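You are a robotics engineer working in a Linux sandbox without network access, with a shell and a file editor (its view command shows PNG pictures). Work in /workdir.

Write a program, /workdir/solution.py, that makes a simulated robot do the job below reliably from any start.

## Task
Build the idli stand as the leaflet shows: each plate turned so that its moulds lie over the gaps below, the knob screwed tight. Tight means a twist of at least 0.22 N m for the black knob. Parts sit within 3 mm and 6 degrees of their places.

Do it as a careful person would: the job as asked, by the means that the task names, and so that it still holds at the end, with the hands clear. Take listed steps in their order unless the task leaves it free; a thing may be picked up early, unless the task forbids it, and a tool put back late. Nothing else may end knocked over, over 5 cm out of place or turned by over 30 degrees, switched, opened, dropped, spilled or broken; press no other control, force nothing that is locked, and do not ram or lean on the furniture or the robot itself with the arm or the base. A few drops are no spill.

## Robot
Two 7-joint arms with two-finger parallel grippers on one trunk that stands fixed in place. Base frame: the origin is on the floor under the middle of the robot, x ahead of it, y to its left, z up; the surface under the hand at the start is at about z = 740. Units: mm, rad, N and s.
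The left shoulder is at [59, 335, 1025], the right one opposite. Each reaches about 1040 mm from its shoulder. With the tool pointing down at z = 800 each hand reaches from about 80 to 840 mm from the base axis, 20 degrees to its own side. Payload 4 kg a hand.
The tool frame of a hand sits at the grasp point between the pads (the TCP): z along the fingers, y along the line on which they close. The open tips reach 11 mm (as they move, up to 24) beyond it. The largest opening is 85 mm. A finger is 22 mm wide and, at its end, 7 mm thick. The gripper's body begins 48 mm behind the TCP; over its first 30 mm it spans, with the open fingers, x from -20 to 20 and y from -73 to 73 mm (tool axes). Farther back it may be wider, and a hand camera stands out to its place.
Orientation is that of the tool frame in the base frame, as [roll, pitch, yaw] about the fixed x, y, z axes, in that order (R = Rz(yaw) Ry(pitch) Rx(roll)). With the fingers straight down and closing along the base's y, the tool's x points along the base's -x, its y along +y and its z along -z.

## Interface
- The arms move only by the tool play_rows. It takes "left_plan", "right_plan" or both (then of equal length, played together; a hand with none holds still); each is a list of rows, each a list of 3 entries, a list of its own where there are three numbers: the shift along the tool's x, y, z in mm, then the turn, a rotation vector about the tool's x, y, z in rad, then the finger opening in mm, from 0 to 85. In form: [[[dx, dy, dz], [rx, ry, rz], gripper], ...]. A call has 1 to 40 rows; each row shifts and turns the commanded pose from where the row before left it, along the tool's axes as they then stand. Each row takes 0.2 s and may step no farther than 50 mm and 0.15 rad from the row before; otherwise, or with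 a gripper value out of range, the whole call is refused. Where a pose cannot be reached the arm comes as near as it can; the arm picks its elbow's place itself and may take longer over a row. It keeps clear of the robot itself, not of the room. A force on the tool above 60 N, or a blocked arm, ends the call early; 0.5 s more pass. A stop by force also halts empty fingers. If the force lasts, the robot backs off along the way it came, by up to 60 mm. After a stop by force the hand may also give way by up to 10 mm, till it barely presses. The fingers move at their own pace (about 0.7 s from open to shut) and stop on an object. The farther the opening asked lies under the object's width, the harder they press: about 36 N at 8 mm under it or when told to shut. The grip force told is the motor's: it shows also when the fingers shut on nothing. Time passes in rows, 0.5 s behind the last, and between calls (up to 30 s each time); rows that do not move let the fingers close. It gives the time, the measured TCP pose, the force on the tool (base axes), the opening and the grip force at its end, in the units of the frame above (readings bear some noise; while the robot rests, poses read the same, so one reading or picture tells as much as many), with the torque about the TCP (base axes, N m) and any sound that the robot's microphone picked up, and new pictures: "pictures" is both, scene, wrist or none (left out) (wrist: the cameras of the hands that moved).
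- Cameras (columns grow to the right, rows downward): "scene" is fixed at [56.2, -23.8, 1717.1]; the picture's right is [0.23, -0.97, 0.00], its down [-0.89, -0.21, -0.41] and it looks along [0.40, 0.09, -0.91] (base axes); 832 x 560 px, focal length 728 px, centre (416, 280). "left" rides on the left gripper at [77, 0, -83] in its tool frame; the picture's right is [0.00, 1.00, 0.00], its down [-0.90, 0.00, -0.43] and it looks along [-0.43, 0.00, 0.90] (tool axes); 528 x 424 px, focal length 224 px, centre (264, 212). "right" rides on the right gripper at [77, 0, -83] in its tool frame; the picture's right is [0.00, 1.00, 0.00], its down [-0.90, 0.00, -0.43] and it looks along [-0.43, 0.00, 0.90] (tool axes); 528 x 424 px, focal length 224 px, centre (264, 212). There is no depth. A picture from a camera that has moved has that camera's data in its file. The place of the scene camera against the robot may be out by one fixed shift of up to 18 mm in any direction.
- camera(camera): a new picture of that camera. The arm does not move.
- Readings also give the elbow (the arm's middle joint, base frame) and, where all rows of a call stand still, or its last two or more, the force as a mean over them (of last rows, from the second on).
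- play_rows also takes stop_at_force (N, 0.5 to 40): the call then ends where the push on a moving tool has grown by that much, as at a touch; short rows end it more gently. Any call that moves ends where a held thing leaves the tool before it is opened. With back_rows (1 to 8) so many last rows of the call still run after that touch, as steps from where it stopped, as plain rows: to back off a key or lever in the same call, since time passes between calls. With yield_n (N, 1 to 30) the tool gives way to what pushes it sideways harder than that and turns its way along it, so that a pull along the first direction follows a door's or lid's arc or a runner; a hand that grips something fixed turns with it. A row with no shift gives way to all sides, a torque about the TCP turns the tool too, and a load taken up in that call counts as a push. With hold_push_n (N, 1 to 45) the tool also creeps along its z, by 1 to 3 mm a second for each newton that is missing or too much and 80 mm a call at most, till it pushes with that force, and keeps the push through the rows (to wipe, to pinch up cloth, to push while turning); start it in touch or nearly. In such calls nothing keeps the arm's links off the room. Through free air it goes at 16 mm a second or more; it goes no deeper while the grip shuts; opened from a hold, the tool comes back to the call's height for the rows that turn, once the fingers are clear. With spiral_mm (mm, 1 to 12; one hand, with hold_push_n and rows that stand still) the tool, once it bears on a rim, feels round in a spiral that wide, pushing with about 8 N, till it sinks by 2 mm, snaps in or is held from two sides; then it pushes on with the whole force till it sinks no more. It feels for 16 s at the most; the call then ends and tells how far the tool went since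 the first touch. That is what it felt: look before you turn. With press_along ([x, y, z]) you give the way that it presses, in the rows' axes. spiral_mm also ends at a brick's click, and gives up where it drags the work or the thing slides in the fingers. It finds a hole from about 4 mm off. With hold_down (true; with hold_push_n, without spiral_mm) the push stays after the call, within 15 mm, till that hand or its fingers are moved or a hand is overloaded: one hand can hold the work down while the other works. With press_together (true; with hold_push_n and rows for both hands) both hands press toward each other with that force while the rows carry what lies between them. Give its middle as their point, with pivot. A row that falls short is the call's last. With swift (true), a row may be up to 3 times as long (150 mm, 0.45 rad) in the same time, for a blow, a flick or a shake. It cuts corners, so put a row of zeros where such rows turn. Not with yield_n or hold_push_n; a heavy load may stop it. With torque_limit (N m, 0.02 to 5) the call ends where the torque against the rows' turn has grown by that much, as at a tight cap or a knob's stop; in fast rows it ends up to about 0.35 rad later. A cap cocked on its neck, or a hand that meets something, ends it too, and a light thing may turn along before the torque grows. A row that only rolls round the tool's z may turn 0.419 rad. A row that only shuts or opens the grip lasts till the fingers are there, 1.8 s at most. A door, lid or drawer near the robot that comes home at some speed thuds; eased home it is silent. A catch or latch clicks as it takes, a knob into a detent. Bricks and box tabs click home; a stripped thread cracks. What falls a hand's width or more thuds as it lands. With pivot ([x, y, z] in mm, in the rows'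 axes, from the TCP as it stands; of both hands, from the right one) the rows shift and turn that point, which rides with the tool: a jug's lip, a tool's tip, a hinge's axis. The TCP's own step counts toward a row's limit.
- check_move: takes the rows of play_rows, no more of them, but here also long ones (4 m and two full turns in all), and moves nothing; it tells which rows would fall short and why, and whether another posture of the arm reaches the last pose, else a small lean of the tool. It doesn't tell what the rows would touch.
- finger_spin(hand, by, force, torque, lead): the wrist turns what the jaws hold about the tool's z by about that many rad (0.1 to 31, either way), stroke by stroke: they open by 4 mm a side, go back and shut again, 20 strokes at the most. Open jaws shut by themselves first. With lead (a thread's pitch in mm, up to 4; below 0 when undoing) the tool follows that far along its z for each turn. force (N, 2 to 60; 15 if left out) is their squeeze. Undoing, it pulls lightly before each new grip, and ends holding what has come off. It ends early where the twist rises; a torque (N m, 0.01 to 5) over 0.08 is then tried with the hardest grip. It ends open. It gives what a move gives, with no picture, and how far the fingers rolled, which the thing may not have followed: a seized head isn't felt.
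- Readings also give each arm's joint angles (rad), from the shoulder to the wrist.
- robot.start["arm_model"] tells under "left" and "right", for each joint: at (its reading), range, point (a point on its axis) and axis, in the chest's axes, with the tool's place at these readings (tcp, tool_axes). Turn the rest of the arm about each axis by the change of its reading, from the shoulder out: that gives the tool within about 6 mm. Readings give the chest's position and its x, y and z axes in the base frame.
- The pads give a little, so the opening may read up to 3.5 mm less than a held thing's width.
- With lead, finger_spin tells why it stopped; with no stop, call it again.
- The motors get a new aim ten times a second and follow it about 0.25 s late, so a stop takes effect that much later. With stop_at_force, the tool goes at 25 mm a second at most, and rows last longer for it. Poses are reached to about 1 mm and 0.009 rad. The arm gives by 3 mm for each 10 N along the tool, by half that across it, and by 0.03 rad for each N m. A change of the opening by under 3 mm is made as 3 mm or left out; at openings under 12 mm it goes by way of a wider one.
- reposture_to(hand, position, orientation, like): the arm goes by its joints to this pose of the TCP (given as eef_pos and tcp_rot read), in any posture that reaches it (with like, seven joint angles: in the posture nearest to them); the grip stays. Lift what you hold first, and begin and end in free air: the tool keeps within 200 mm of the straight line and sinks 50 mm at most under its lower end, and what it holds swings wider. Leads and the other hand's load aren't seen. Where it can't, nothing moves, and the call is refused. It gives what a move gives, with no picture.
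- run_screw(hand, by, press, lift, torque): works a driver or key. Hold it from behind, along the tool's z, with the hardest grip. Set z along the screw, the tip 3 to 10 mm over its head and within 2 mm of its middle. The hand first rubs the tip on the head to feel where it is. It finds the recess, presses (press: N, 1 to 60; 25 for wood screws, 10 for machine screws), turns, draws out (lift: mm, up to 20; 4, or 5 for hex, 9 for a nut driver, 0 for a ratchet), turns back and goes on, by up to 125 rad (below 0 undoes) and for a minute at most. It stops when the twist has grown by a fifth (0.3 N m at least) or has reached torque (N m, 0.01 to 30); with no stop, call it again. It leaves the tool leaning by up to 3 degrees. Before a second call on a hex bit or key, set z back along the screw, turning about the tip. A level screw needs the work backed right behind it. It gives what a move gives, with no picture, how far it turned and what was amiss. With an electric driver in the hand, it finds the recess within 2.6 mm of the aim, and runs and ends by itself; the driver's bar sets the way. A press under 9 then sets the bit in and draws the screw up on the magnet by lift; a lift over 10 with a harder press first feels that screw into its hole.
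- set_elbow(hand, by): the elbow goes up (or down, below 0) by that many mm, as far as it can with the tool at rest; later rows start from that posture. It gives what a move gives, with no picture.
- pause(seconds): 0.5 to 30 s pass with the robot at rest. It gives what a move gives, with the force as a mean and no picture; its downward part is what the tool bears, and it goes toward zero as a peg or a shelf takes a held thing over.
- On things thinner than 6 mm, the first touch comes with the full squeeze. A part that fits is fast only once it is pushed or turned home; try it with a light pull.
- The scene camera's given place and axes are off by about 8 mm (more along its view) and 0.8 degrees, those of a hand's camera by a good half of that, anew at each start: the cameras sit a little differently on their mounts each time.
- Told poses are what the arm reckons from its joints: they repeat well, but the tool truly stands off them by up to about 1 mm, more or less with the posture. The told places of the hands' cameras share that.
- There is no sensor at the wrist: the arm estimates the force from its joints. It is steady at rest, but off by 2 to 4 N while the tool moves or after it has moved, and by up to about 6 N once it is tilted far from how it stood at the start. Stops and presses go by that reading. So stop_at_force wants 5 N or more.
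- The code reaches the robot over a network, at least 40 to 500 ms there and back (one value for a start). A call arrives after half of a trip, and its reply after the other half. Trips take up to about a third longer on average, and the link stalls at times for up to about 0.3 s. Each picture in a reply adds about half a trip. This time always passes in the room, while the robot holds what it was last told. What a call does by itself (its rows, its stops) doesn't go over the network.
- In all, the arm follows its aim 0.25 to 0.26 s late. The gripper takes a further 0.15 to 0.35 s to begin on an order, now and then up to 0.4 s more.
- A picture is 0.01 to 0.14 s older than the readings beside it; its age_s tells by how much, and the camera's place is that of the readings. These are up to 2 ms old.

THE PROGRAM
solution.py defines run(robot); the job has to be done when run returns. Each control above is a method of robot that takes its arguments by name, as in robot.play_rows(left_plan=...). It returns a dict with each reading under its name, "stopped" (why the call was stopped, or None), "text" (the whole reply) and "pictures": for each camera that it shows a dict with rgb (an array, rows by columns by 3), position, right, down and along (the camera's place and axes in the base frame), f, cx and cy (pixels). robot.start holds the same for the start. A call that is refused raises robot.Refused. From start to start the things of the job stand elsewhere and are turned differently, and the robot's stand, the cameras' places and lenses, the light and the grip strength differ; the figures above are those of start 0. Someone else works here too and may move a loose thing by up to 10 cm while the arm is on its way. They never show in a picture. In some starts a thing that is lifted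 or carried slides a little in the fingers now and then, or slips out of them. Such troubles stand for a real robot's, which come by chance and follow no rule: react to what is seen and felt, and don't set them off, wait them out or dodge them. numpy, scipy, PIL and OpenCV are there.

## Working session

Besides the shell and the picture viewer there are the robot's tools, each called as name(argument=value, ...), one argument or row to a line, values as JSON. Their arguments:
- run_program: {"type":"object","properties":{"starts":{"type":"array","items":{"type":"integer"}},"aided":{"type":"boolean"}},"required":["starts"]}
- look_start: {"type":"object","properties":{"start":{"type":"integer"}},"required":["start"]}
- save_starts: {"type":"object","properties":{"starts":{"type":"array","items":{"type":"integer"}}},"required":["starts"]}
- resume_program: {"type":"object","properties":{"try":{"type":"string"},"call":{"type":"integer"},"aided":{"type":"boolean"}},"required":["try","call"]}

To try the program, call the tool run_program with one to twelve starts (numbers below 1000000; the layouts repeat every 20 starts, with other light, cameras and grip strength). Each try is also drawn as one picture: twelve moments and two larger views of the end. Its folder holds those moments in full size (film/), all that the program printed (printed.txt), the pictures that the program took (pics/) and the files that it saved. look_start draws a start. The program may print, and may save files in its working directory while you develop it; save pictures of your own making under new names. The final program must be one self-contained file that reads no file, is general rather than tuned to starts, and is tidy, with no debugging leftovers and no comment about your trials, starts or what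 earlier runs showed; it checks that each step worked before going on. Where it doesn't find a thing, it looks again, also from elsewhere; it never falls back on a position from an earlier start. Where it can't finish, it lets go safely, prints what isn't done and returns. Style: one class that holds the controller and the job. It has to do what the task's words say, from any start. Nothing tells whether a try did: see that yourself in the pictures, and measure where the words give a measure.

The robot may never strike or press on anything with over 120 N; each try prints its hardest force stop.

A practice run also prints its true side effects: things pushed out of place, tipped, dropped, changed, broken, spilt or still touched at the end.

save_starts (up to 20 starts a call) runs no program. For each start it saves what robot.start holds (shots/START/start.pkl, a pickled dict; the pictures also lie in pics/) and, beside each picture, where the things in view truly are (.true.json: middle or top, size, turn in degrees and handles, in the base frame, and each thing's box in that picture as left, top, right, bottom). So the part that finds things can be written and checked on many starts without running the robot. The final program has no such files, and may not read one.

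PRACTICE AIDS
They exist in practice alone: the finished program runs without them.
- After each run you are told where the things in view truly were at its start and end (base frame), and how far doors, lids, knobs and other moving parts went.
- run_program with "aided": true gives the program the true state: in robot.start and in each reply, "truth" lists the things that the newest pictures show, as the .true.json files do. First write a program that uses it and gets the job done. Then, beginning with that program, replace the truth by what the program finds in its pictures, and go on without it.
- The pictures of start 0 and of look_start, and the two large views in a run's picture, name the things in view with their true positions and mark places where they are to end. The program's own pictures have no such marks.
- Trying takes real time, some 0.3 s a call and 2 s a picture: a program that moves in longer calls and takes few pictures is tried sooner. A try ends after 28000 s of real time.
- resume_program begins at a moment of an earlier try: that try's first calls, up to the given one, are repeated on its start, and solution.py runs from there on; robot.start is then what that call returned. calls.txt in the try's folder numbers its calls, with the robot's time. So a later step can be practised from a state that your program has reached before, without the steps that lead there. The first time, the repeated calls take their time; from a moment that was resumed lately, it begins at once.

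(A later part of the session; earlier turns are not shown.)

run_program(
  starts=[200,201,202,203,204,205,206,207,208,209,210,211],
  aided=false,
)

```text
start 200: the program ran to its end; ended at 979 s after 676 calls; force stops 0; side effects: none; picture: runs/035_start200/film.png
truly, at the start (base frame, mm): idli stand foot middle [509.0, -12.0, 823.0], turned -93.0 degrees; spacer sleeve middle [341.0, -10.0, 751.0], turned 113.0 degrees; idli plate middle [333.0, 221.0, 752.0], turned 105.0 degrees; spacer sleeve middle [354.0, 79.0, 751.0], turned 94.0 degrees; idli plate middle [316.0, -232.0, 752.0], turned -91.0 degrees; spacer sleeve middle [410.0, 94.0, 751.0], turned -153.0 degrees; idli plate middle [550.0, 231.0, 752.0], turned 74.0 degrees; spacer sleeve middle [243.0, 7.0, 751.0], turned -111.0 degrees; idli plate middle [532.0, -213.0, 752.0], turned 132.0 degrees; red washer middle [386.0, 7.0, 742.0], turned -23.0 degrees; black knob middle [362.0, -89.0, 755.0], turned 169.0 degrees; leaflet middle [787.0, 8.0, 873.0], turned -96.0 degrees; spice tin lid middle [465.0, 490.0, 756.0], turned 90.0 degrees; chilli chutney middle [480.0, -431.0, 757.0], turned -65.0 degrees; samosa middle [400.0, -430.0, 757.0], turned 21.0 degrees; samosa middle [315.0, -431.0, 757.0], turned 7.0 degrees
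truly, at the end (base frame, mm): idli stand foot middle [507.0, -12.0, 823.0], turned 60.0 degrees; idli plate middle [507.0, -11.0, 876.0], turned -95.0 degrees; idli plate middle [507.0, -12.0, 842.0], turned 40.0 degrees; spacer sleeve middle [507.0, -12.0, 866.0], turned -15.0 degrees; idli plate middle [507.0, -11.0, 808.0], turned 175.0 degrees; idli plate middle [507.0, -11.0, 774.0], turned -50.0 degrees; red washer middle [507.0, -12.0, 891.0], turned 135.0 degrees; black knob middle [507.0, -12.0, 909.0], turned -82.0 degrees; samosa middle [391.0, -510.0, 757.0], turned -166.0 degrees; fennel cup middle [290.0, 490.0, 761.0], turned 170.0 degrees; samosa middle [400.0, -430.0, 757.0], turned 21.0 degrees; samosa middle [305.0, -510.0, 757.0], turned -180.0 degrees; samosa middle [315.0, -431.0, 757.0], turned 7.0 degrees; steel tray middle [395.0, -470.0, 745.0], turned 90.0 degrees; mint chutney middle [480.0, -509.0, 757.0], turned -90.0 degrees; turmeric cup middle [298.0, 582.0, 761.0], turned 130.0 degrees
The idli stand is built and its knob is tight, at about 0.46 N m.

start 201: the program ran to its end; ended at 838 s after 588 calls; force stops 0; side effects: none; picture: runs/035_start201/film.png
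truly, at the start (base frame, mm): idli stand foot middle [416.0, -2.0, 823.0], turned -83.0 degrees; spacer sleeve middle [306.0, 53.0, 751.0], turned 18.0 degrees; idli plate middle [327.0, 192.0, 752.0], turned 108.0 degrees; spacer sleeve middle [537.0, 85.0, 751.0], turned 164.0 degrees; idli plate middle [344.0, -240.0, 752.0], turned 162.0 degrees; spacer sleeve middle [624.0, 28.0, 751.0], turned 119.0 degrees; idli plate middle [556.0, 209.0, 752.0], turned 82.0 degrees; spacer sleeve middle [297.0, -56.0, 751.0], turned -173.0 degrees; idli plate middle [541.0, -217.0, 752.0], turned 123.0 degrees; red washer middle [557.0, -32.0, 742.0], turned 106.0 degrees; black knob middle [258.0, 21.0, 755.0], turned -99.0 degrees; chilli chutney middle [480.0, -431.0, 757.0], turned -65.0 degrees; samosa middle [400.0, -430.0, 757.0], turned 21.0 degrees; leaflet middle [786.0, 25.0, 873.0], turned -94.0 degrees; steel tray middle [395.0, -470.0, 745.0], turned 90.0 degrees; samosa middle [316.0, -430.0, 757.0], turned 7.0 degrees
truly, at the end (base frame, mm): idli stand foot middle [418.0, -1.0, 823.0], turned -86.0 degrees; spacer sleeve middle [418.0, -2.0, 831.0], turned -4.0 degrees; idli plate middle [418.0, -2.0, 808.0], turned 10.0 degrees; spacer sleeve middle [418.0, -2.0, 866.0], turned 164.0 degrees; idli plate middle [418.0, -1.0, 876.0], turned -170.0 degrees; idli plate middle [418.0, -1.0, 774.0], turned 54.0 degrees; idli plate middle [418.0, -1.0, 842.0], turned 145.0 degrees; red washer middle [418.0, -2.0, 891.0], turned 107.0 degrees; black knob middle [418.0, -1.0, 909.0], turned -105.0 degrees; samosa middle [391.0, -510.0, 757.0], turned -166.0 degrees; samosa middle [306.0, -510.0, 757.0], turned -180.0 degrees; samosa middle [400.0, -430.0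, 757.0], turned 21.0 degrees; samosa middle [316.0, -430.0, 757.0], turned 7.0 degrees; steel tray middle [395.0, -470.0, 745.0], turned 90.0 degrees; mint chutney middle [480.0, -509.0, 757.0], turned -90.0 degrees; chilli chutney middle [480.0, -431.0, 757.0], turned -65.0 degrees
The idli stand is built and its knob is tight, at about 0.45 N m.

start 202: the program ran to its end; ended at 1303 s after 776 calls; force stops 0; side effects: none; picture: runs/035_start202/film.png
truly, at the start (base frame, mm): idli stand foot middle [508.0, -44.0, 823.0], turned 90.0 degrees; spacer sleeve middle [312.0, -33.0, 751.0], turned -82.0 degrees; idli plate middle [383.0, 199.0, 752.0], turned -166.0 degrees; spacer sleeve middle [404.0, -117.0, 751.0], turned -31.0 degrees; idli plate middle [370.0, -251.0, 752.0], turned 93.0 degrees; spacer sleeve middle [514.0, 63.0, 751.0], turned 71.0 degrees; idli plate middle [598.0, 236.0, 752.0], turned 90.0 degrees; spacer sleeve middle [275.0, -81.0, 751.0], turned 160.0 degrees; idli plate middle [588.0, -276.0, 752.0], turned 122.0 degrees; red washer middle [455.0, 70.0, 742.0], turned 121.0 degrees; black knob middle [570.0, 78.0, 755.0], turned 143.0 degrees; chilli chutney middle [530.0, -481.0, 757.0], turned -65.0 degrees; samosa middle [450.0, -480.0, 757.0], turned 21.0 degrees; samosa middle [366.0, -480.0, 757.0], turned 7.0 degrees; spice tin lid middle [515.0, 440.0, 756.0], turned 90.0 degrees; steel tray middle [445.0, -520.0, 745.0], turned 90.0 degrees
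truly, at the end (base frame, mm): idli stand foot middle [508.0, -45.0, 823.0], turned -15.0 degrees; idli plate middle [507.0, -45.0, 808.0], turned -5.0 degrees; idli plate middle [507.0, -45.0, 876.0], turned -7.0 degrees; idli plate middle [508.0, -45.0, 774.0], turned -50.0 degrees; idli plate middle [507.0, -46.0, 842.0], turned 39.0 degrees; red washer middle [508.0, -45.0, 891.0], turned 3.0 degrees; black knob middle [508.0, -45.0, 909.0], turned -20.0 degrees; fennel cup middle [340.0, 440.0, 761.0], turned 170.0 degrees; samosa middle [366.0, -480.0, 757.0], turned 7.0 degrees; turmeric cup middle [348.0, 532.0, 761.0], turned 130.0 degrees; samosa middle [356.0, -560.0, 757.0], turned -180.0 degrees; samosa middle [450.0, -480.0, 757.0], turned 21.0 degrees; samosa middle [441.0, -560.0, 757.0], turned -166.0 degrees; steel tray middle [445.0, -520.0, 745.0], turned 90.0 degrees; mustard cup middle [340.0, 624.0, 761.0], turned 90.0 degrees; chilli chutney middle [530.0, -481.0, 757.0], turned -65.0 degrees
The idli stand is built and its knob is tight, at about 0.32 N m.

start 203: the program ran to its end; ended at 863 s after 588 calls; force stops 0; side effects: none; picture: runs/035_start203/film.png
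truly, at the start (base frame, mm): idli stand foot middle [475.0, 96.0, 823.0], turned 90.0 degrees; spacer sleeve middle [365.0, 41.0, 751.0], turned 158.0 degrees; idli plate middle [382.0, 326.0, 752.0], turned 108.0 degrees; spacer sleeve middle [282.0, 106.0, 751.0], turned -98.0 degrees; idli plate middle [355.0, -137.0, 752.0], turned -3.0 degrees; spacer sleeve middle [594.0, 94.0, 751.0], turned 60.0 degrees; idli plate middle [599.0, 278.0, 752.0], turned 96.0 degrees; spacer sleeve middle [291.0, 49.0, 751.0], turned -140.0 degrees; idli plate middle [581.0, -145.0, 752.0], turned 120.0 degrees; red washer middle [359.0, 94.0, 742.0], turned -2.0 degrees; black knob middle [349.0, -11.0, 755.0], turned 14.0 degrees; chilli chutney middle [530.0, -331.0, 757.0], turned -65.0 degrees; spice tin lid middle [515.0, 590.0, 756.0], turned 90.0 degrees; samosa middle [450.0, -330.0, 757.0], turned 21.0 degrees; samosa middle [366.0, -330.0, 757.0], turned 7.0 degrees; steel tray middle [445.0, -370.0, 745.0], turned 90.0 degrees
truly, at the end (base frame, mm): idli stand foot middle [475.0, 100.0, 823.0], turned 88.0 degrees; idli plate middle [476.0, 100.0, 876.0], turned 76.0 degrees; idli plate middle [475.0, 100.0, 808.0], turned 75.0 degrees; idli plate middle [476.0, 99.0, 842.0], turned 121.0 degrees; idli plate middle [475.0, 100.0, 774.0], turned 120.0 degrees; red washer middle [475.0, 100.0, 891.0], turned -19.0 degrees; black knob middle [475.0, 100.0, 909.0], turned -85.0 degrees; samosa middle [356.0, -410.0, 757.0], turned -180.0 degrees; fennel cup middle [340.0, 590.0, 761.0], turned 170.0 degrees; samosa middle [441.0, -410.0, 757.0], turned -166.0 degrees; samosa middle [366.0, -330.0, 757.0], turned 7.0 degrees; steel tray middle [445.0, -370.0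, 745.0], turned 90.0 degrees; samosa middle [450.0, -330.0, 757.0], turned 21.0 degrees; mint chutney middle [530.0, -409.0, 757.0], turned -90.0 degrees; turmeric cup middle [348.0, 682.0, 761.0], turned 130.0 degrees; spice tin lid middle [515.0, 590.0, 756.0], turned 90.0 degrees
The idli stand is built and its knob is tight, at about 0.46 N m.

start 204: the program ran to its end; ended at 1157 s after 631 calls; force stops 0; side effects: none; picture: runs/035_start204/film.png
truly, at the start (base frame, mm): idli stand foot middle [441.0, 17.0, 823.0], turned 88.0 degrees; spacer sleeve middle [294.0, 43.0, 751.0], turned 48.0 degrees; idli plate middle [319.0, 229.0, 752.0], turned -2.0 degrees; spacer sleeve middle [582.0, -17.0, 751.0], turned -71.0 degrees; idli plate middle [344.0, -213.0, 752.0], turned 164.0 degrees; spacer sleeve middle [336.0, 115.0, 751.0], turned 171.0 degrees; idli plate middle [530.0, 207.0, 752.0], turned 84.0 degrees; spacer sleeve middle [384.0, 110.0, 751.0], turned 104.0 degrees; idli plate middle [541.0, -185.0, 752.0], turned 138.0 degrees; red washer middle [239.0, 36.0, 742.0], turned -161.0 degrees; black knob middle [315.0, -43.0, 755.0], turned -66.0 degrees; leaflet middle [778.0, -56.0, 873.0], turned -91.0 degrees; chilli chutney middle [480.0, -431.0, 757.0], turned -65.0 degrees; samosa middle [400.0, -430.0, 757.0], turned 21.0 degrees; steel tray middle [395.0, -470.0, 745.0], turned 90.0 degrees; samosa middle [316.0, -430.0, 757.0], turned 7.0 degrees
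truly, at the end (base frame, mm): idli stand foot middle [439.0, 22.0, 823.0], turned -5.0 degrees; idli plate middle [439.0, 22.0, 876.0], turned -151.0 degrees; idli plate middle [439.0, 22.0, 808.0], turned 119.0 degrees; idli plate middle [439.0, 22.0, 842.0], turned -17.0 degrees; idli plate middle [439.0, 22.0, 774.0], turned 73.0 degrees; red washer middle [440.0, 22.0, 891.0], turned 99.0 degrees; black knob middle [439.0, 22.0, 909.0], turned 145.0 degrees; samosa middle [391.0, -510.0, 757.0], turned -166.0 degrees; fennel cup middle [290.0, 490.0, 761.0], turned 170.0 degrees; samosa middle [306.0, -510.0, 757.0], turned -180.0 degrees; samosa middle [400.0, -430.0, 757.0], turned 21.0 degrees; samosa middle [316.0, -430.0, 757.0], turned 7.0 degrees; steel tray middle [395.0, -470.0, 745.0], turned 90.0 degrees; mint chutney middle [480.0, -509.0, 757.0], turned -90.0 degrees; turmeric cup middle [298.0, 582.0, 761.0], turned 130.0 degrees; chilli chutney middle [480.0, -431.0, 757.0], turned -65.0 degrees
The idli stand is built and its knob is tight, at about 0.45 N m.

start 205: the program ran to its end; ended at 1098 s after 616 calls; force stops 0; side effects: none; picture: runs/035_start205/film.png
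truly, at the start (base frame, mm): idli stand foot middle [557.0, 25.0, 823.0], turned -170.0 degrees; spacer sleeve middle [251.0, 29.0, 751.0], turned 50.0 degrees; idli plate middle [333.0, 205.0, 752.0], turned 115.0 degrees; spacer sleeve middle [278.0, -26.0, 751.0], turned -4.0 degrees; idli plate middle [357.0, -192.0, 752.0], turned 147.0 degrees; spacer sleeve middle [449.0, 27.0, 751.0], turned -78.0 degrees; idli plate middle [556.0, 211.0, 752.0], turned 75.0 degrees; spacer sleeve middle [403.0, -6.0, 751.0], turned -58.0 degrees; idli plate middle [540.0, -231.0, 752.0], turned 121.0 degrees; red washer middle [330.0, 47.0, 742.0], turned 101.0 degrees; black knob middle [323.0, -25.0, 755.0], turned -171.0 degrees; chilli chutney middle [480.0, -431.0, 757.0], turned -65.0 degrees; spice tin lid middle [465.0, 490.0, 756.0], turned 90.0 degrees; samosa middle [400.0, -430.0, 757.0], turned 21.0 degrees; steel tray middle [395.0, -470.0, 745.0], turned 90.0 degrees; samosa middle [315.0, -431.0, 757.0], turned 7.0 degrees
truly, at the end (base frame, mm): idli plate middle [555.0, 31.0, 876.0], turned -13.0 degrees; idli plate middle [555.0, 31.0, 842.0], turned 121.0 degrees; idli plate middle [555.0, 31.0, 774.0], turned 30.0 degrees; idli plate middle [555.0, 31.0, 808.0], turned 165.0 degrees; red washer middle [555.0, 30.0, 891.0], turned 92.0 degrees; black knob middle [555.0, 30.0, 909.0], turned 175.0 degrees; fennel cup middle [290.0, 490.0, 761.0], turned 170.0 degrees; samosa middle [391.0, -510.0, 757.0], turned -166.0 degrees; samosa middle [305.0, -510.0, 757.0], turned -180.0 degrees; samosa middle [400.0, -430.0, 757.0], turned 21.0 degrees; samosa middle [315.0, -431.0, 757.0], turned 7.0 degrees; steel tray middle [395.0, -470.0, 745.0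], turned 90.0 degrees; turmeric cup middle [298.0, 582.0, 761.0], turned 130.0 degrees; mint chutney middle [480.0, -509.0, 757.0], turned -90.0 degrees; chilli chutney middle [480.0, -431.0, 757.0], turned -65.0 degrees; spice tin lid middle [465.0, 490.0, 756.0], turned 90.0 degrees
The idli stand is built and its knob is tight, at about 0.45 N m.

start 206: the program ran to its end; ended at 1091 s after 705 calls; force stops 0; side effects: none; picture: runs/035_start206/film.png
truly, at the start (base frame, mm): idli stand foot middle [537.0, 108.0, 823.0], turned 178.0 degrees; spacer sleeve middle [321.0, 120.0, 751.0], turned 163.0 degrees; idli plate middle [340.0, 300.0, 752.0], turned 110.0 degrees; spacer sleeve middle [430.0, 28.0, 751.0], turned 63.0 degrees; idli plate middle [339.0, -111.0, 752.0], turned 154.0 degrees; spacer sleeve middle [223.0, 104.0, 751.0], turned 54.0 degrees; idli plate middle [556.0, 292.0, 752.0], turned 74.0 degrees; spacer sleeve middle [369.0, 142.0, 751.0], turned 175.0 degrees; idli plate middle [540.0, -146.0, 752.0], turned 116.0 degrees; red washer middle [375.0, 33.0, 742.0], turned -56.0 degrees; black knob middle [295.0, 69.0, 755.0], turned -153.0 degrees; chilli chutney middle [480.0, -331.0, 757.0], turned -65.0 degrees; samosa middle [400.0, -330.0, 757.0], turned 21.0 degrees; mint chutney middle [480.0, -409.0, 757.0], turned -90.0 degrees; steel tray middle [395.0, -370.0, 745.0], turned 90.0 degrees; samosa middle [316.0, -330.0, 757.0], turned 7.0 degrees
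truly, at the end (base frame, mm): idli plate middle [538.0, 111.0, 876.0], turned 18.0 degrees; idli plate middle [538.0, 112.0, 842.0], turned 154.0 degrees; red washer middle [538.0, 112.0, 891.0], turned -90.0 degrees; black knob middle [537.0, 112.0, 909.0], turned 130.0 degrees; samosa middle [391.0, -410.0, 757.0], turned -166.0 degrees; samosa middle [306.0, -410.0, 757.0], turned -180.0 degrees; fennel cup middle [290.0, 590.0, 761.0], turned 170.0 degrees; mint chutney middle [480.0, -409.0, 757.0], turned -90.0 degrees; steel tray middle [395.0, -370.0, 745.0], turned 90.0 degrees; samosa middle [400.0, -330.0, 757.0], turned 21.0 degrees; samosa middle [316.0, -330.0, 757.0], turned 7.0 degrees; spice tin lid middle [465.0, 590.0, 756.0], turned 90.0 degrees; chilli chutney middle [480.0, -331.0, 757.0], turned -65.0 degrees; turmeric cup middle [298.0, 682.0, 761.0], turned 130.0 degrees; mustard cup middle [290.0, 774.0, 761.0], turned 90.0 degrees
The idli stand is built and its knob is tight, at about 0.49 N m.

start 207: the program ran to its end; ended at 982 s after 576 calls; force stops 0; side effects: none; picture: runs/035_start207/film.png
truly, at the start (base frame, mm): idli stand foot middle [455.0, 15.0, 823.0], turned 86.0 degrees; spacer sleeve middle [586.0, 70.0, 751.0], turned 68.0 degrees; idli plate middle [359.0, 259.0, 752.0], turned 97.0 degrees; spacer sleeve middle [353.0, -3.0, 751.0], turned -156.0 degrees; idli plate middle [353.0, -219.0, 752.0], turned 161.0 degrees; spacer sleeve middle [223.0, -81.0, 751.0], turned 95.0 degrees; idli plate middle [555.0, 205.0, 752.0], turned 2.0 degrees; spacer sleeve middle [325.0, 107.0, 751.0], turned -30.0 degrees; idli plate middle [530.0, -205.0, 752.0], turned 128.0 degrees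; red washer middle [610.0, -46.0, 742.0], turned 103.0 degrees; black knob middle [292.0, -24.0, 755.0], turned -58.0 degrees; chilli chutney middle [480.0, -431.0, 757.0], turned -65.0 degrees; samosa middle [400.0, -430.0, 757.0], turned 21.0 degrees; steel tray middle [395.0, -470.0, 745.0], turned 90.0 degrees; samosa middle [316.0, -430.0, 757.0], turned 7.0 degrees; mint chutney middle [480.0, -509.0, 757.0], turned -90.0 degrees
truly, at the end (base frame, mm): idli stand foot middle [454.0, 12.0, 823.0], turned 83.0 degrees; idli plate middle [455.0, 12.0, 842.0], turned -170.0 degrees; idli plate middle [454.0, 12.0, 808.0], turned -36.0 degrees; idli plate middle [454.0, 12.0, 876.0], turned 146.0 degrees; red washer middle [454.0, 13.0, 891.0], turned 85.0 degrees; black knob middle [454.0, 12.0, 909.0], turned -136.0 degrees; samosa middle [391.0, -510.0, 757.0], turned -166.0 degrees; fennel cup middle [290.0, 490.0, 761.0], turned 170.0 degrees; samosa middle [306.0, -510.0, 757.0], turned -180.0 degrees; samosa middle [400.0, -430.0, 757.0], turned 21.0 degrees; samosa middle [316.0, -430.0, 757.0], turned 7.0 degrees; steel tray middle [395.0, -470.0, 745.0], turned 90.0 degrees; mint chutney middle [480.0, -509.0, 757.0], turned -90.0 degrees; turmeric cup middle [298.0, 582.0, 761.0], turned 130.0 degrees; chilli chutney middle [480.0, -431.0, 757.0], turned -65.0 degrees; spice tin lid middle [465.0, 490.0, 756.0], turned 90.0 degrees
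The idli stand is built and its knob is tight, at about 0.47 N m.

start 208: the program ran to its end; ended at 1034 s after 754 calls; force stops 0; side effects: none; picture: runs/035_start208/film.png
truly, at the start (base frame, mm): idli stand foot middle [583.0, 14.0, 823.0], turned 87.0 degrees; spacer sleeve middle [397.0, -60.0, 751.0], turned 85.0 degrees; idli plate middle [438.0, 208.0, 752.0], turned 106.0 degrees; spacer sleeve middle [399.0, -20.0, 751.0], turned 60.0 degrees; idli plate middle [407.0, -256.0, 752.0], turned 6.0 degrees; spacer sleeve middle [439.0, -104.0, 751.0], turned -112.0 degrees; idli plate middle [646.0, 223.0, 752.0], turned 83.0 degrees; spacer sleeve middle [684.0, 21.0, 751.0], turned 3.0 degrees; idli plate middle [634.0, -259.0, 752.0], turned -22.0 degrees; red washer middle [612.0, -84.0, 742.0], turned -179.0 degrees; black knob middle [466.0, -45.0, 755.0], turned 156.0 degrees; samosa middle [500.0, -430.0, 757.0], turned 21.0 degrees; chilli chutney middle [580.0, -431.0, 757.0], turned -65.0 degrees; samosa middle [416.0, -430.0, 757.0], turned 7.0 degrees; spice tin lid middle [565.0, 490.0, 756.0], turned 90.0 degrees; fennel cup middle [390.0, 490.0, 761.0], turned 170.0 degrees
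truly, at the end (base frame, mm): idli stand foot middle [580.0, 17.0, 823.0], turned 77.0 degrees; idli plate middle [581.0, 17.0, 808.0], turned 65.0 degrees; idli plate middle [581.0, 18.0, 842.0], turned 20.0 degrees; idli plate middle [581.0, 18.0, 876.0], turned 65.0 degrees; idli plate middle [581.0, 17.0, 774.0], turned 21.0 degrees; red washer middle [581.0, 17.0, 891.0], turned 154.0 degrees; black knob middle [580.0, 17.0, 909.0], turned 99.0 degrees; samosa middle [406.0, -510.0, 757.0], turned -180.0 degrees; samosa middle [416.0, -430.0, 757.0], turned 7.0 degrees; turmeric cup middle [398.0, 582.0, 761.0], turned 130.0 degrees; samosa middle [491.0, -510.0, 757.0], turned -166.0 degrees; samosa middle [500.0, -430.0, 757.0], turned 21.0 degrees; steel tray middle [495.0, -470.0, 745.0], turned 90.0 degrees; mustard cup middle [390.0, 674.0, 761.0], turned 90.0 degrees; spice tin lid middle [565.0, 490.0, 756.0], turned 90.0 degrees; mint chutney middle [580.0, -509.0, 757.0], turned -90.0 degrees
The idli stand is built and its knob is tight, at about 0.36 N m.

start 209: the program ran to its end; ended at 1008 s after 710 calls; force stops 0; side effects: none; picture: runs/035_start209/film.png
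truly, at the start (base frame, mm): idli stand foot middle [473.0, 28.0, 823.0], turned 89.0 degrees; spacer sleeve middle [289.0, 60.0, 751.0], turned 6.0 degrees; idli plate middle [340.0, 194.0, 752.0], turned 176.0 degrees; spacer sleeve middle [271.0, 7.0, 751.0], turned 118.0 degrees; idli plate middle [351.0, -239.0, 752.0], turned 146.0 degrees; spacer sleeve middle [596.0, 4.0, 751.0], turned 116.0 degrees; idli plate middle [554.0, 226.0, 752.0], turned 69.0 degrees; spacer sleeve middle [263.0, -73.0, 751.0], turned 115.0 degrees; idli plate middle [544.0, -206.0, 752.0], turned 130.0 degrees; red washer middle [341.0, 59.0, 742.0], turned 61.0 degrees; black knob middle [360.0, -71.0, 755.0], turned 77.0 degrees; chilli chutney middle [480.0, -431.0, 757.0], turned -65.0 degrees; samosa middle [400.0, -430.0, 757.0], turned 21.0 degrees; steel tray middle [395.0, -470.0, 745.0], turned 90.0 degrees; samosa middle [315.0, -431.0, 757.0], turned 7.0 degrees; mint chutney middle [480.0, -509.0, 757.0], turned -90.0 degrees
truly, at the end (base frame, mm): idli stand foot middle [470.0, 29.0, 823.0], turned -10.0 degrees; spacer sleeve middle [471.0, 29.0, 866.0], turned -80.0 degrees; idli plate middle [470.0, 29.0, 808.0], turned -8.0 degrees; spacer sleeve middle [470.0, 28.0, 831.0], turned 37.0 degrees; idli plate middle [471.0, 29.0, 876.0], turned 83.0 degrees; idli plate middle [470.0, 28.0, 774.0], turned -53.0 degrees; idli plate middle [471.0, 29.0, 842.0], turned 38.0 degrees; red washer middle [471.0, 28.0, 891.0], turned -43.0 degrees; black knob middle [470.0, 29.0, 909.0], turned -75.0 degrees; samosa middle [391.0, -510.0, 757.0], turned -166.0 degrees; fennel cup middle [290.0, 490.0, 761.0], turned 170.0 degrees; samosa middle [305.0, -510.0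, 757.0], turned -180.0 degrees; samosa middle [400.0, -430.0, 757.0], turned 21.0 degrees; samosa middle [315.0, -431.0, 757.0], turned 7.0 degrees; steel tray middle [395.0, -470.0, 745.0], turned 90.0 degrees; turmeric cup middle [298.0, 582.0, 761.0], turned 130.0 degrees
The idli stand is built and its knob is tight, at about 0.47 N m.

start 210: the program ran to its end; ended at 1159 s after 598 calls; force stops 0; side effects: none; picture: runs/035_start210/film.png
truly, at the start (base frame, mm): idli stand foot middle [455.0, 100.0, 823.0], turned 90.0 degrees; spacer sleeve middle [326.0, 78.0, 751.0], turned 47.0 degrees; idli plate middle [336.0, 286.0, 752.0], turned 177.0 degrees; spacer sleeve middle [584.0, 146.0, 751.0], turned 113.0 degrees; idli plate middle [334.0, -126.0, 752.0], turned 157.0 degrees; spacer sleeve middle [360.0, 128.0, 751.0], turned -168.0 degrees; idli plate middle [526.0, 330.0, 752.0], turned 87.0 degrees; spacer sleeve middle [256.0, 155.0, 751.0], turned 109.0 degrees; idli plate middle [531.0, -97.0, 752.0], turned 135.0 degrees; red washer middle [300.0, 140.0, 742.0], turned -159.0 degrees; black knob middle [560.0, 98.0, 755.0], turned 8.0 degrees; chilli chutney middle [480.0, -331.0, 757.0], turned -65.0 degrees; samosa middle [400.0, -330.0, 757.0], turned 21.0 degrees; mint chutney middle [480.0, -409.0, 757.0], turned -90.0 degrees; steel tray middle [395.0, -370.0, 745.0], turned 90.0 degrees; leaflet middle [781.0, 156.0, 873.0], turned -88.0 degrees
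truly, at the end (base frame, mm): idli stand foot middle [455.0, 103.0, 823.0], turned 86.0 degrees; idli plate middle [456.0, 103.0, 876.0], turned 131.0 degrees; idli plate middle [455.0, 102.0, 842.0], turned 176.0 degrees; spacer sleeve middle [456.0, 102.0, 866.0], turned 119.0 degrees; idli plate middle [455.0, 103.0, 808.0], turned 131.0 degrees; red washer middle [455.0, 103.0, 891.0], turned -165.0 degrees; black knob middle [455.0, 103.0, 909.0], turned -76.0 degrees; samosa middle [391.0, -410.0, 757.0], turned -166.0 degrees; samosa middle [305.0, -410.0, 757.0], turned -180.0 degrees; fennel cup middle [290.0, 590.0, 761.0], turned 170.0 degrees; mint chutney middle [480.0, -409.0, 757.0], turned -90.0 degrees; steel tray middle [395.0, -370.0, 745.0], turned 90.0 degrees; samosa middle [400.0, -330.0, 757.0], turned 21.0 degrees; samosa middle [315.0, -331.0, 757.0], turned 7.0 degrees; spice tin lid middle [465.0, 590.0, 756.0], turned 90.0 degrees; chilli chutney middle [480.0, -331.0, 757.0], turned -65.0 degrees
The idli stand is built and its knob is tight, at about 0.48 N m.

start 211: the program ran to its end; ended at 901 s after 644 calls; force stops 0; side effects: none; picture: runs/035_start211/film.png
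truly, at the start (base frame, mm): idli stand foot middle [660.0, -6.0, 823.0], turned 176.0 degrees; spacer sleeve middle [318.0, -60.0, 751.0], turned -175.0 degrees; idli plate middle [412.0, 274.0, 752.0], turned -166.0 degrees; spacer sleeve middle [409.0, -87.0, 751.0], turned -162.0 degrees; idli plate middle [448.0, -240.0, 752.0], turned 150.0 degrees; spacer sleeve middle [400.0, -38.0, 751.0], turned -158.0 degrees; idli plate middle [645.0, 185.0, 752.0], turned 116.0 degrees; spacer sleeve middle [466.0, 128.0, 751.0], turned 84.0 degrees; idli plate middle [657.0, -226.0, 752.0], turned 130.0 degrees; red washer middle [493.0, 75.0, 742.0], turned 38.0 degrees; black knob middle [508.0, -11.0, 755.0], turned -110.0 degrees; samosa middle [416.0, -430.0, 757.0], turned 7.0 degrees; samosa middle [500.0, -430.0, 757.0], turned 21.0 degrees; spice tin lid middle [565.0, 490.0, 756.0], turned 90.0 degrees; chilli chutney middle [580.0, -431.0, 757.0], turned -65.0 degrees; fennel cup middle [390.0, 490.0, 761.0], turned 170.0 degrees
truly, at the end (base frame, mm): idli plate middle [664.0, -7.0, 876.0], turned 129.0 degrees; idli plate middle [664.0, -6.0, 842.0], turned 174.0 degrees; black knob middle [663.0, -7.0, 909.0], turned -171.0 degrees; fennel cup middle [390.0, 490.0, 761.0], turned 170.0 degrees; samosa middle [406.0, -510.0, 757.0], turned -180.0 degrees; samosa middle [416.0, -430.0, 757.0], turned 7.0 degrees; turmeric cup middle [398.0, 582.0, 761.0], turned 130.0 degrees; samosa middle [491.0, -510.0, 757.0], turned -166.0 degrees; samosa middle [500.0, -430.0, 757.0], turned 21.0 degrees; steel tray middle [495.0, -470.0, 745.0], turned 90.0 degrees; mustard cup middle [390.0, 674.0, 761.0], turned 90.0 degrees; spice tin lid middle [565.0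, 490.0, 756.0], turned 90.0 degrees; mint chutney middle [580.0, -509.0, 757.0], turned -90.0 degrees; chilli chutney middle [580.0, -431.0, 757.0], turned -65.0 degrees
The idli stand is built and its knob is tight, at about 0.46 N m.
```

```bash
cd /workdir/runs; for d in 035_*; do echo "== $d: $(grep -c -i 'left the\|held thing\|leaves' $d/calls.txt) $(cat $d/printed.txt | tr '\n' '|')"; done; ls 035_start202 035_start202/film; head -5 035_start202/calls.txt; cut -c1-200 035_start202/calls.txt | grep -i -v "^ *[0-9]* *[0-9.]* *s* *play_rows" | head -20
```

```text
== 035_start200: 0 The idli stand is built and its knob is tight, at about 0.46 N m.|
== 035_start201: 0 The idli stand is built and its knob is tight, at about 0.45 N m.|
== 035_start202: 0 The idli stand is built and its knob is tight, at about 0.32 N m.|
== 035_start203: 0 The idli stand is built and its knob is tight, at about 0.46 N m.|
== 035_start204: 0 The idli stand is built and its knob is tight, at about 0.45 N m.|
== 035_start205: 0 The idli stand is built and its knob is tight, at about 0.45 N m.|
== 035_start206: 0 The idli stand is built and its knob is tight, at about 0.49 N m.|
== 035_start207: 0 The idli stand is built and its knob is tight, at about 0.47 N m.|
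== 035_start208: 0 The idli stand is built and its knob is tight, at about 0.36 N m.|
== 035_start209: 0 The idli stand is built and its knob is tight, at about 0.47 N m.|
== 035_start210: 0 The idli stand is built and its knob is tight, at about 0.48 N m.|
== 035_start211: 0 The idli stand is built and its knob is tight, at about 0.46 N m.|
035_start202:
calls.txt
film
film.png
pics
printed.txt
solution.py

035_start202/film:
00_0s.png
01_49s.png
02_100s.png
03_146s.png
04_210s.png
05_294s.png
06_465s.png
07_642s.png
08_790s.png
09_928s.png
10_1143s.png
11_1303s.png
1 2.9 s play_rows
2 4.4 s reposture_to
3 7.3 s play_rows
4 11.6 s reposture_to
5 14.6 s play_rows
2 4.4 s reposture_to
4 11.6 s reposture_to
6 15.9 s pause
7 16.3 s camera
9 19.9 s pause
10 20.2 s camera
12 30.5 s reposture_to
14 34.9 s pause
15 35.2 s camera
17 38.9 s pause
18 39.2 s camera
20 50.5 s pause
21 50.8 s camera
23 54.4 s pause
24 54.8 s camera
26 59.0 s reposture_to
28 63.4 s pause
29 63.8 s camera
31 67.3 s pause
32 67.6 s camera
```

View /workdir/runs/035_start206/film.png

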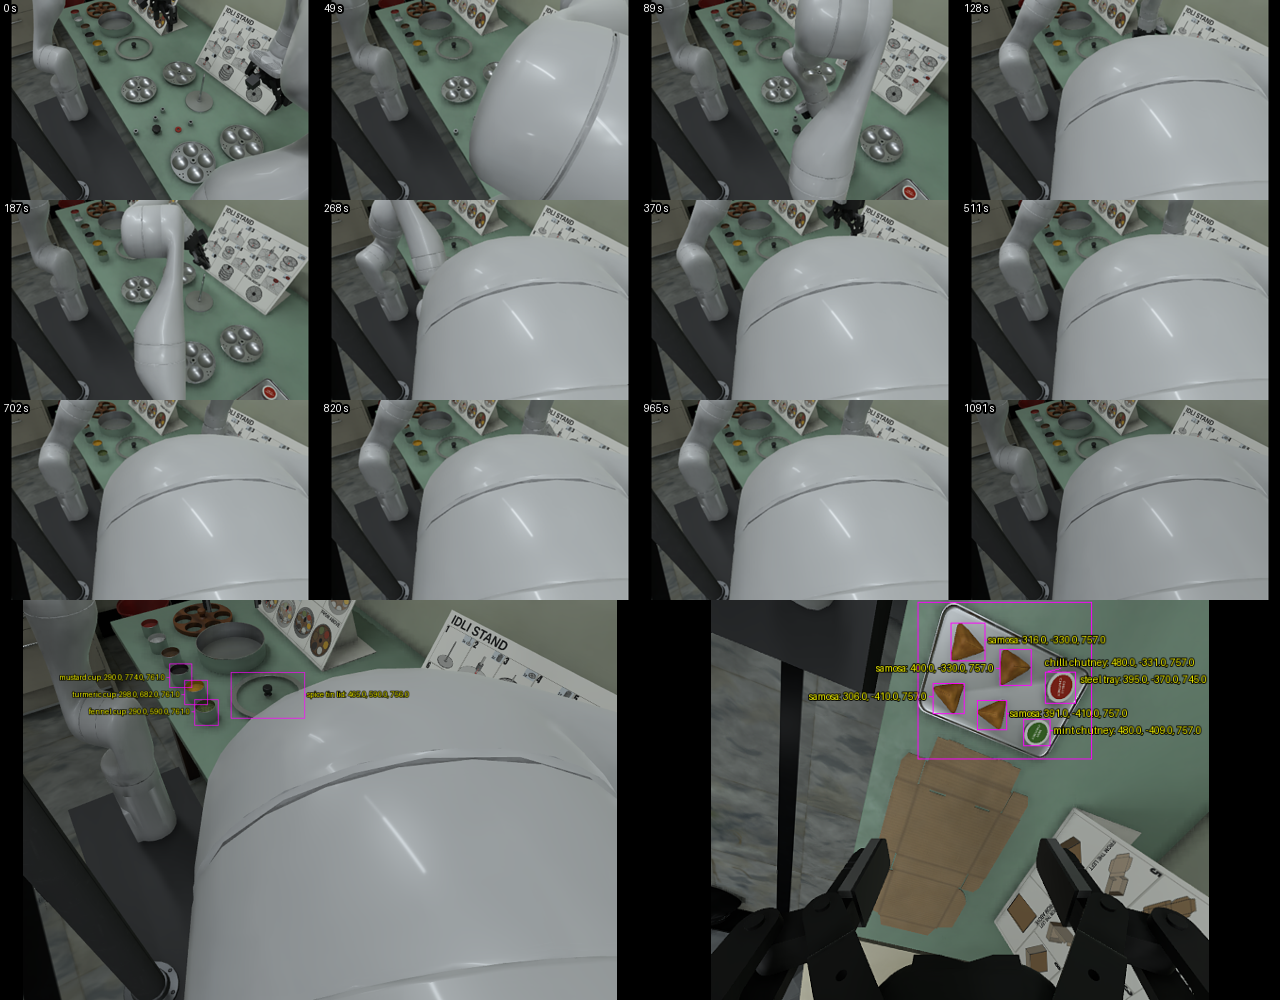

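View /workdir/runs/035_start211/film.png

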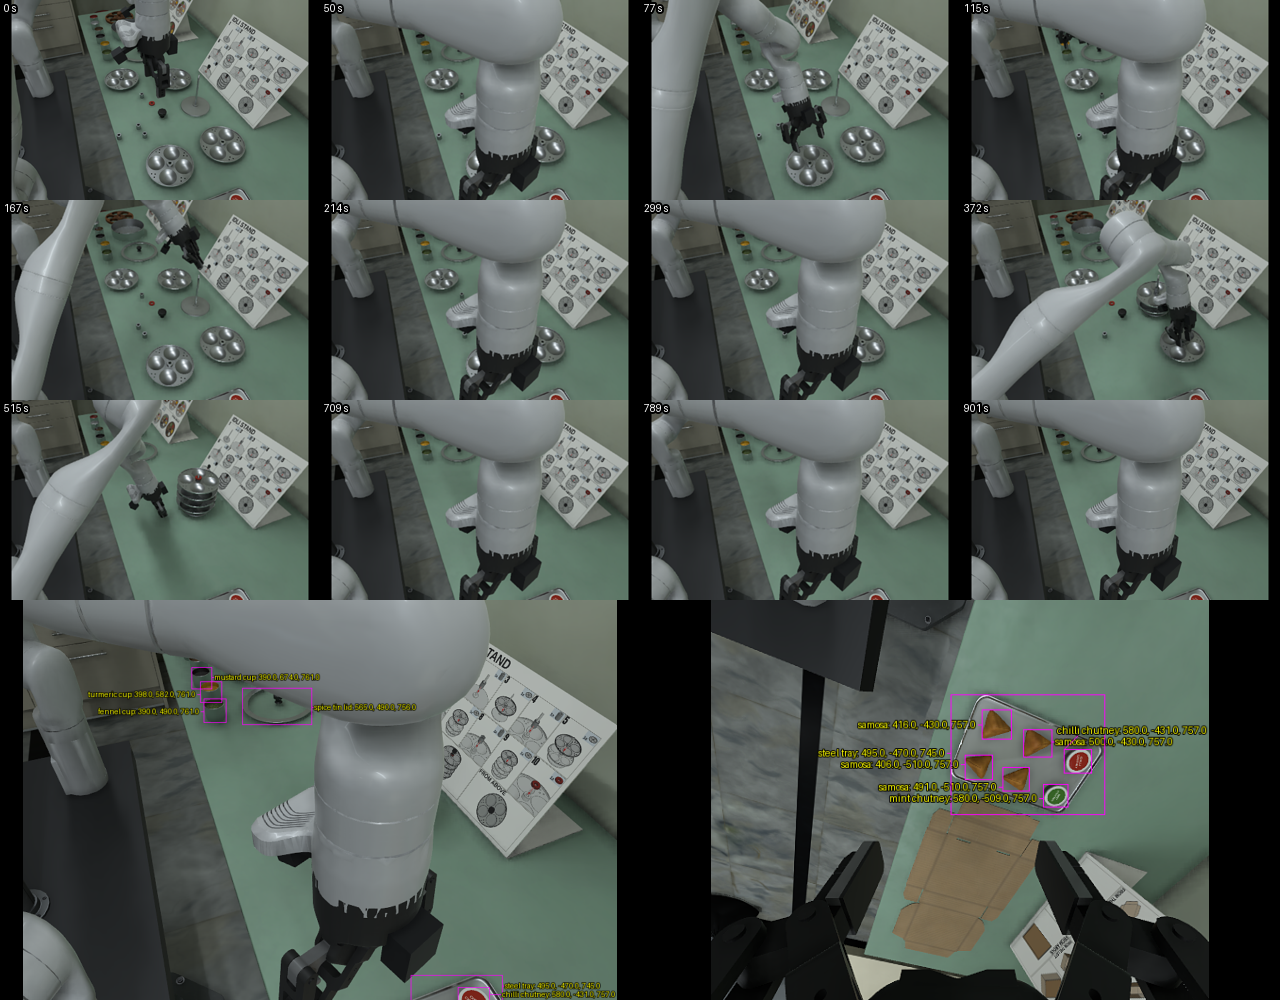

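```bash
cd /workdir/runs; ls 035_start206/pics | tail -12; ls 035_start206/pics | wc -l; cat /workdir/dev/p_job.py | sed -n 1,330p
```

```text
573_left.json
573_left.png
608_left.json
608_left.png
645_left.json
645_left.png
686_left.json
686_left.png
725_left.json
725_left.png
759_left.json
759_left.png
240


def holding_point(kind, lean):
    """Where the middle of a held part's underside lies in the tool frame."""
    part, side = PARTS[kind], np.sign(lean)
    lowest_corner = np.array([PAD_HALF * side, 0, tip_reach(part.width)])
    return lowest_corner + tool_axes(0, lean).T @ [(2.0 if kind == "washer" else 4.0) * side, 0, -part.tips]


def fitting_yaw(kind, place, yaw):
    """The yaw nearest to the given one at which the pads lie flat on the part."""
    if askew(place):
        axis = axis_of(place)
        off, allowed = wrap(np.arctan2(axis[1], axis[0]) - yaw, np.pi), 0.04 / np.hypot(axis[0], axis[1])
        return yaw + off - np.clip(off, -allowed, allowed)
    if PARTS[kind].period:
        return yaw + wrap(place[3] + PARTS[kind].period / 2 - np.pi / 8 - yaw, np.pi / 4)
    return yaw


def grasp_pose(kind, place, yaw, lean, table):
    """The pose in which a part is gripped, such that the hand has this lean once the part is upright."""
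    axis = axis_of(place)
    pitch = lean + np.arctan2(-axis @ heading(yaw), axis[2])
    pose = pose_for(place[:3], holding_point(kind, lean), yaw, pitch)
    if askew(place):
        lowest = table + 1 + tip_reach(PARTS[kind].width) * np.cos(pitch) + PAD_HALF * abs(np.sin(pitch))
        pose[2] = lowest if toppled(place) else max(pose[2], lowest)
    return pose


def toppled_grips(kind, place):
    """Ways to take a part that has toppled: a place for it, the hand's lean on that, and the lean to let go in.

    Where the two leans are alike the part ends upright; else it is laid on its side where it is easier to take.
    """
    tilt, places = np.linalg.norm(place[4:]), [place]
    if tilt > 2.5:
        # Upside down, the knob has its head where an upright one would that is sunk into the table.
        sunk = np.r_[place[:2], place[2] - PARTS[kind].height - PARTS[kind].tips + 2, 0, 0, 0]
        return [(sunk, lean, end_lean) for lean, end_lean in (RIGHTING_LEANS, RIGHTING_LEANS[::-1])]
    if kind == "sleeve":
        places.append(np.r_[placed([0, 0, PARTS[kind].height], place), 0, -place[4:]])
    return ([(either, lean, lean) for either in places for lean in RIGHTING_LEANS]
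            + [(place, lean, 0.0) for lean in (tilt, -tilt)])


class IdliStand:
    """The controller and the job."""

    def __init__(self, robot):
        self.robot = robot
        self.state = robot.start
        self.models = {hand: self.arm_model(hand) for hand in HANDS}
        self.opening = {hand: 85.0 for hand in HANDS}
        self.aim = {hand: np.zeros(5) for hand in HANDS}
        self.aim_axes, self.parked_arm = {}, {}
        for hand in HANDS:
            self.adopt_pose(hand)
        self.mount = {hand: np.zeros(6) for hand in HANDS}
        self.working = None  # the hand that is not parked
        self.table = 740.0
        self.loose, self.room, self.clutter = {}, None, None
        self.surveys = 0
        self.to_do = list(STEPS)
        self.top = None  # the place of the foot, later of the uppermost plate
        self.seat = PARTS["foot"].height  # the height over the table that the next part comes to rest on
        self.held = None
        self.knob_fell = False  # then it may lie upside down, and from afar look upright all the same

    # ------------------------------------------------------------------------------------ motion

    def arm_model(self, hand):
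        told, chest = self.state["arm_model"][hand], np.array(self.state["chest position"])
        axis = np.array(told["axis"])
        return SimpleNamespace(at=np.array(told["at"]), range=np.array(told["range"]),
                               point=np.array(told["point"]) + chest, tcp=np.array(told["tcp"]) + chest,
                               axis=axis / np.linalg.norm(axis, axis=1)[:, None], tool=np.array(told["tool_axes"]).T)

    def measured(self, hand):
        return (np.array(self.state[hand + "_eef_pos"], float),
                Rotation.from_euler("xyz", self.state[hand + "_tcp_rot"]).as_matrix())

    def point_of(self, hand, in_hand):
        tcp, axes = self.measured(hand)
        return tcp + axes @ in_hand

    def joints(self, hand):
        return np.array(self.state[hand + "_joint angles"], float)

    def adopt_pose(self, hand):
        """Take the measured pose for the commanded one."""
        tcp, axes = self.measured(hand)
        yaw = np.arctan2(-axes[0, 1], axes[1, 1])
        yaw = self.aim[hand][3] + wrap(yaw - self.aim[hand][3])
        self.aim[hand], self.aim_axes[hand] = np.r_[tcp, yaw, np.arctan2(-axes[2, 0], -axes[2, 2])], axes

    def rows_through(self, hand, poses, step):
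        """The rows that lead through the poses, and the pose after each row."""
        rows, passed = [], []
        here, axes = self.aim[hand], self.aim_axes[hand]
        for pose in poses:
            start, change = here, pose - here
            count = int(max(np.linalg.norm(change[:3]) / step, np.linalg.norm(change[3:]) / 0.125)) + 1
            for share in np.linspace(0, 1, count + 1)[1:]:
                there = start + share * change
                goal = tool_axes(there[3], there[4])
                rows.append([(axes.T @ (there - here)[:3]).tolist(),
                             Rotation.from_matrix(axes.T @ goal).as_rotvec().tolist(), float(self.opening[hand])])
                passed.append(there)
                here, axes = there, goal
        return rows, passed

    def move(self, hand, *poses, step=40.0, **options):
        """Go through the poses in straight lines.  False if the arm was stopped or fell short."""
        rows, passed = self.rows_through(hand, poses, step)
        for first in range(0, len(rows), 40):
            self.state = self.robot.play_rows(**{hand + "_plan": rows[first:first + 40]}, **options)
            self.aim[hand] = passed[first:first + 40][-1]
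            self.aim_axes[hand] = tool_axes(*self.aim[hand][3:])
            if self.state["stopped"] or "out of reach" in self.state["text"]:
                self.adopt_pose(hand)
                return False
        return True

    def shift_by(self, hand, shift, **options):
        return self.move(hand, self.aim[hand] + np.r_[shift, 0, 0], **options)

    def bring(self, hand, in_hand, point, **options):
        """Bring a point of the tool to a point nearby, and work off what the arm lags."""
        for gain in (1.0, 0.8, 0.6):
            miss = point - self.point_of(hand, in_hand)
            if np.abs(miss).max() < 0.6:
                break
            if not self.shift_by(hand, gain * miss, **options):
                return False
        self.aim[hand] = np.r_[self.measured(hand)[0], self.aim[hand][3:]]
        return True

    def above(self, pose):
        return raised(pose, max(self.table + TRAVEL - pose[2], 0))

    def rise(self, hand):
        """Go straight up till the hand, and what it holds, is above the rod."""
        short = self.table + TRAVEL - self.aim[hand][2]
        return short < 5 or self.shift_by(hand, [0, 0, short], step=25)

    def travel(self, hand, pose):
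        """Go to a pose by way of the free air above the rod."""
        return self.rise(hand) and self.move(hand, self.above(pose), pose)

    def grip(self, hand, opening):
        self.opening[hand] = float(opening)
        self.state = self.robot.play_rows(**{hand + "_plan": [[[0, 0, 0], [0, 0, 0], float(opening)]]})

    def holds(self, hand, kind):
        return -4 < self.state[hand + "_finger_gap"] - PARTS[kind].width < 4

    def park(self, hand):
        """Take the hand out of the way, and give its arm an easy posture there."""
        pose = PARKED * [1, SIDE[hand], 1, SIDE[hand], 1]
        self.rise(hand)
        self.opening[hand] = 85.0
        self.move(hand, pose)
        orientation = Rotation.from_matrix(tool_axes(*pose[3:])).as_euler("xyz")
        with suppress(self.robot.Refused):
            self.state = self.robot.reposture_to(hand=hand, position=pose[:3].tolist(),
                                                 orientation=orientation.tolist(), like=EASY_POSTURE.tolist())
            self.aim[hand] = pose
            self.adopt_pose(hand)
        tcp, _, places, _ = arm_chain(self.models[hand], self.joints(hand)[None])
        self.parked_arm[hand] = arm_points(tcp, places)[0]
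        self.working = None

    def use(self, hand):
        if self.working not in (None, hand):
            self.park(self.working)
        self.working = hand

    def strains(self, hand, paths):
        paths = np.array([[self.aim[hand], *path] for path in paths])
        return arm_follow(self.models[hand], self.joints(hand), paths, self.parked_arm[HANDS[hand == "left"]])[1]

    # ----------------------------------------------------------------------------------- looking

    def look(self, hand):
        self.state = self.robot.pause(seconds=0.5)
        return remounted(make_view(self.robot.camera(camera=hand)["pictures"][hand]), self.mount[hand])

    def views_from(self, hand, poses):
        self.use(hand)
        self.opening[hand] = 85.0
        views = []
        for pose in poses:
            self.travel(hand, pose)
            views.append(self.look(hand))
        return views

    def top_kind(self):
        return "foot" if self.to_do.count("plate") == STEPS.count("plate") else "plate"

    def see_stand(self, view):
        """Measure where the stand is, by its foot or its uppermost plate."""
        for reach in (8, 120):
            seen = locate(view, self.top_kind(), self.top, reach, LEVEL if self.top_kind() == "plate" else RESTING)
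            if seen is not None:
                self.top = np.r_[seen[:2], self.top[2], seen[3:]]
                return True
        return False

    def tour(self, hand, point, stations):
        """The poses from which a hand looks at a point, raised where other things are in the way."""
        things = self.obstacles()
        poses = [pose_for(point + [0, 0, height], [0, 0, 20], SIDE[hand] * yaw, lean) for yaw, lean, height in stations]
        return [pose if clearance(pose, 85, things) > 20 else raised(pose, 100) for pose in poses]

    def look_near(self, kind, point, known):
        """Look from near at a point of the table.  Gives the places that such a part may have there, rated."""
        tours = {hand: self.tour(hand, np.r_[point[:2], self.table], NEAR_VIEWS) for hand in HANDS}
        strain, hand = min((self.strains(hand, [tour])[0], hand) for hand, tour in tours.items())
        if strain > 1 or min(clearance(pose, 85, self.clutter) for pose in tours[hand]) < 20:
            return []
        views = self.views_from(hand, tours[hand])
        spots = [(view, spot) for view, spot in likely_spots(views, kind, self.table, known, False)
                 if np.linalg.norm(spot - point) < 35]
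        return agreed_parts(views, kind, self.table, spots[:4])

    def find(self, views, kind, count, known, thorough):
        """The places of up to so many parts of a kind on the table, apart from the known kinds and places.

        A thorough search also finds parts that have fallen over; the small ones it looks at from near.
        """
        found = [place for other, place in known if other == kind]
        first = len(found)
        if not (kind == "knob" and self.knob_fell):
            add_best(found, kind, upright_parts(views, kind, self.table, known, 30), PARTS[kind].match)
        if thorough and len(found) < first + count:
            known = known + [(kind, place) for place in found[first:]]
            spots = likely_spots(views, kind, self.table, known, False)
            if kind in NEAR_MATCH:
                for point in sorted(distinct_points(spots)[:6], key=lambda point: np.linalg.norm(point - self.top[:3])):
                    if len(found) < count:
                        add_best(found, kind, self.look_near(kind, point, known), NEAR_MATCH[kind])
            else:
                add_best(found, kind, agreed_parts(views, kind, self.table, spots[:12]), 0.33)
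        return found[first:first + count]

    def read_table(self, views, thorough):
        """Find the stand, the parts that are still to go on, and the other things.  True if none is missing."""
        if self.top_kind() == "foot":
            stands = self.find(views, "foot", 1, [], thorough)
            self.top = stands[0] if stands else self.top
        else:
            stands = any(self.see_stand(view) for view in views)
        if self.top is None:
            return False
        known = [(self.top_kind(), self.top - [0, 0, down, 0, 0, 0])
                 for down in np.arange(0, self.top[2] - self.table + 10, 34)]
        for kind in ("plate", "knob", "washer", "sleeve"):
            count = self.to_do.count(kind)
            self.loose[kind] = self.find(views, kind, count, known, thorough) if count else []
            known += [(kind, place) for place in self.loose[kind]]
        spots = [(place, PARTS[kind].radius) for kind, place in known]
        self.room, self.clutter = map_table(views, self.table, spots + [(self.top, 120)])
        return stands and all(len(places) == self.to_do.count(kind) for kind, places in self.loose.items())

    def overview(self, hand, spots):
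        """Views of the table from high over the spots."""
        return self.views_from(hand, [np.array([x, SIDE[hand] * y, self.table + 310, SIDE[hand] * yaw, 0])
                                      for x, y, yaw in spots])

    def survey(self):
        """Look over the table with both hands, and from further places if something is missing."""
        self.surveys += 1
        if self.surveys > SURVEYS:
            raise RuntimeError("too many attempts have failed")
        views = []
        for spots, thorough in zip(SURVEY_SPOTS, (False, True)):
            for hand in sorted(HANDS, key=lambda name: name != self.working):
                views += self.overview(hand, spots)
            if self.read_table(views, thorough):
                return
        if self.top is None:
            raise RuntimeError("the foot is nowhere to be seen")
        if self.to_do and not self.loose[self.to_do[0]]:
            raise RuntimeError("the next %s is nowhere to be seen" % self.to_do[0])

    def calibrate(self, hand):
        """Find how the hand's camera sits on its mount, from several views of a plate.  Gives the table's height."""
        for _ in range(3):
            if not self.loose["plate"]:
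                break
            tours = [self.tour(hand, place[:3], CALIBRATION_VIEWS) for place in self.loose["plate"]]
            best = int(self.strains(hand, tours).argmin())
            self.use(hand)
            self.opening[hand] = 85.0
            self.travel(hand, tours[best][0])
            views, places, guess = [], [], self.loose["plate"][best]
            for pose in tours[best]:
                self.move(hand, pose)
                view = self.look(hand)
                seen = locate(view, "plate", guess, 20, LOOSE)
                if seen is not None:
                    guess = np.r_[guess[:3], seen[3], 0, 0]
                    views.append(view)
                    places.append(seen)
            if len(views) >= len(CALIBRATION_VIEWS) - 1:
                mount, place, error = fit_mount(views, places)
                if error < 0.45:
                    self.mount[hand] = self.mount[hand] + mount
                    return place[2]
            self.survey()
        raise RuntimeError("the %s camera could not be calibrated" % hand)

    # ---------------------------------------------------------------------------------- planning

    def obstacles(self, but=None, finished=False):
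        """Points on all that the hand must not touch, with the stand as it is or as it will be when finished."""
        part = PARTS["plate" if finished else self.top_kind()]
        height = self.table + STACK if finished else self.top[2] + part.top + 1
        points = [self.clutter, column(self.top, 4, self.table, self.table + ROD),
                  column(self.top, part.radius, self.table, height)]
        for kind, places in self.loose.items():
            shape = column([0, 0], PARTS[kind].radius, 0, PARTS[kind].top + 3)
            points += [placed(shape, place) for place in places if place is not but]
        return np.vstack(points)

    def options(self, hand, kind, listed, goals, finished):
        """The ways in which a hand has room to take a part to one of the goals.
```

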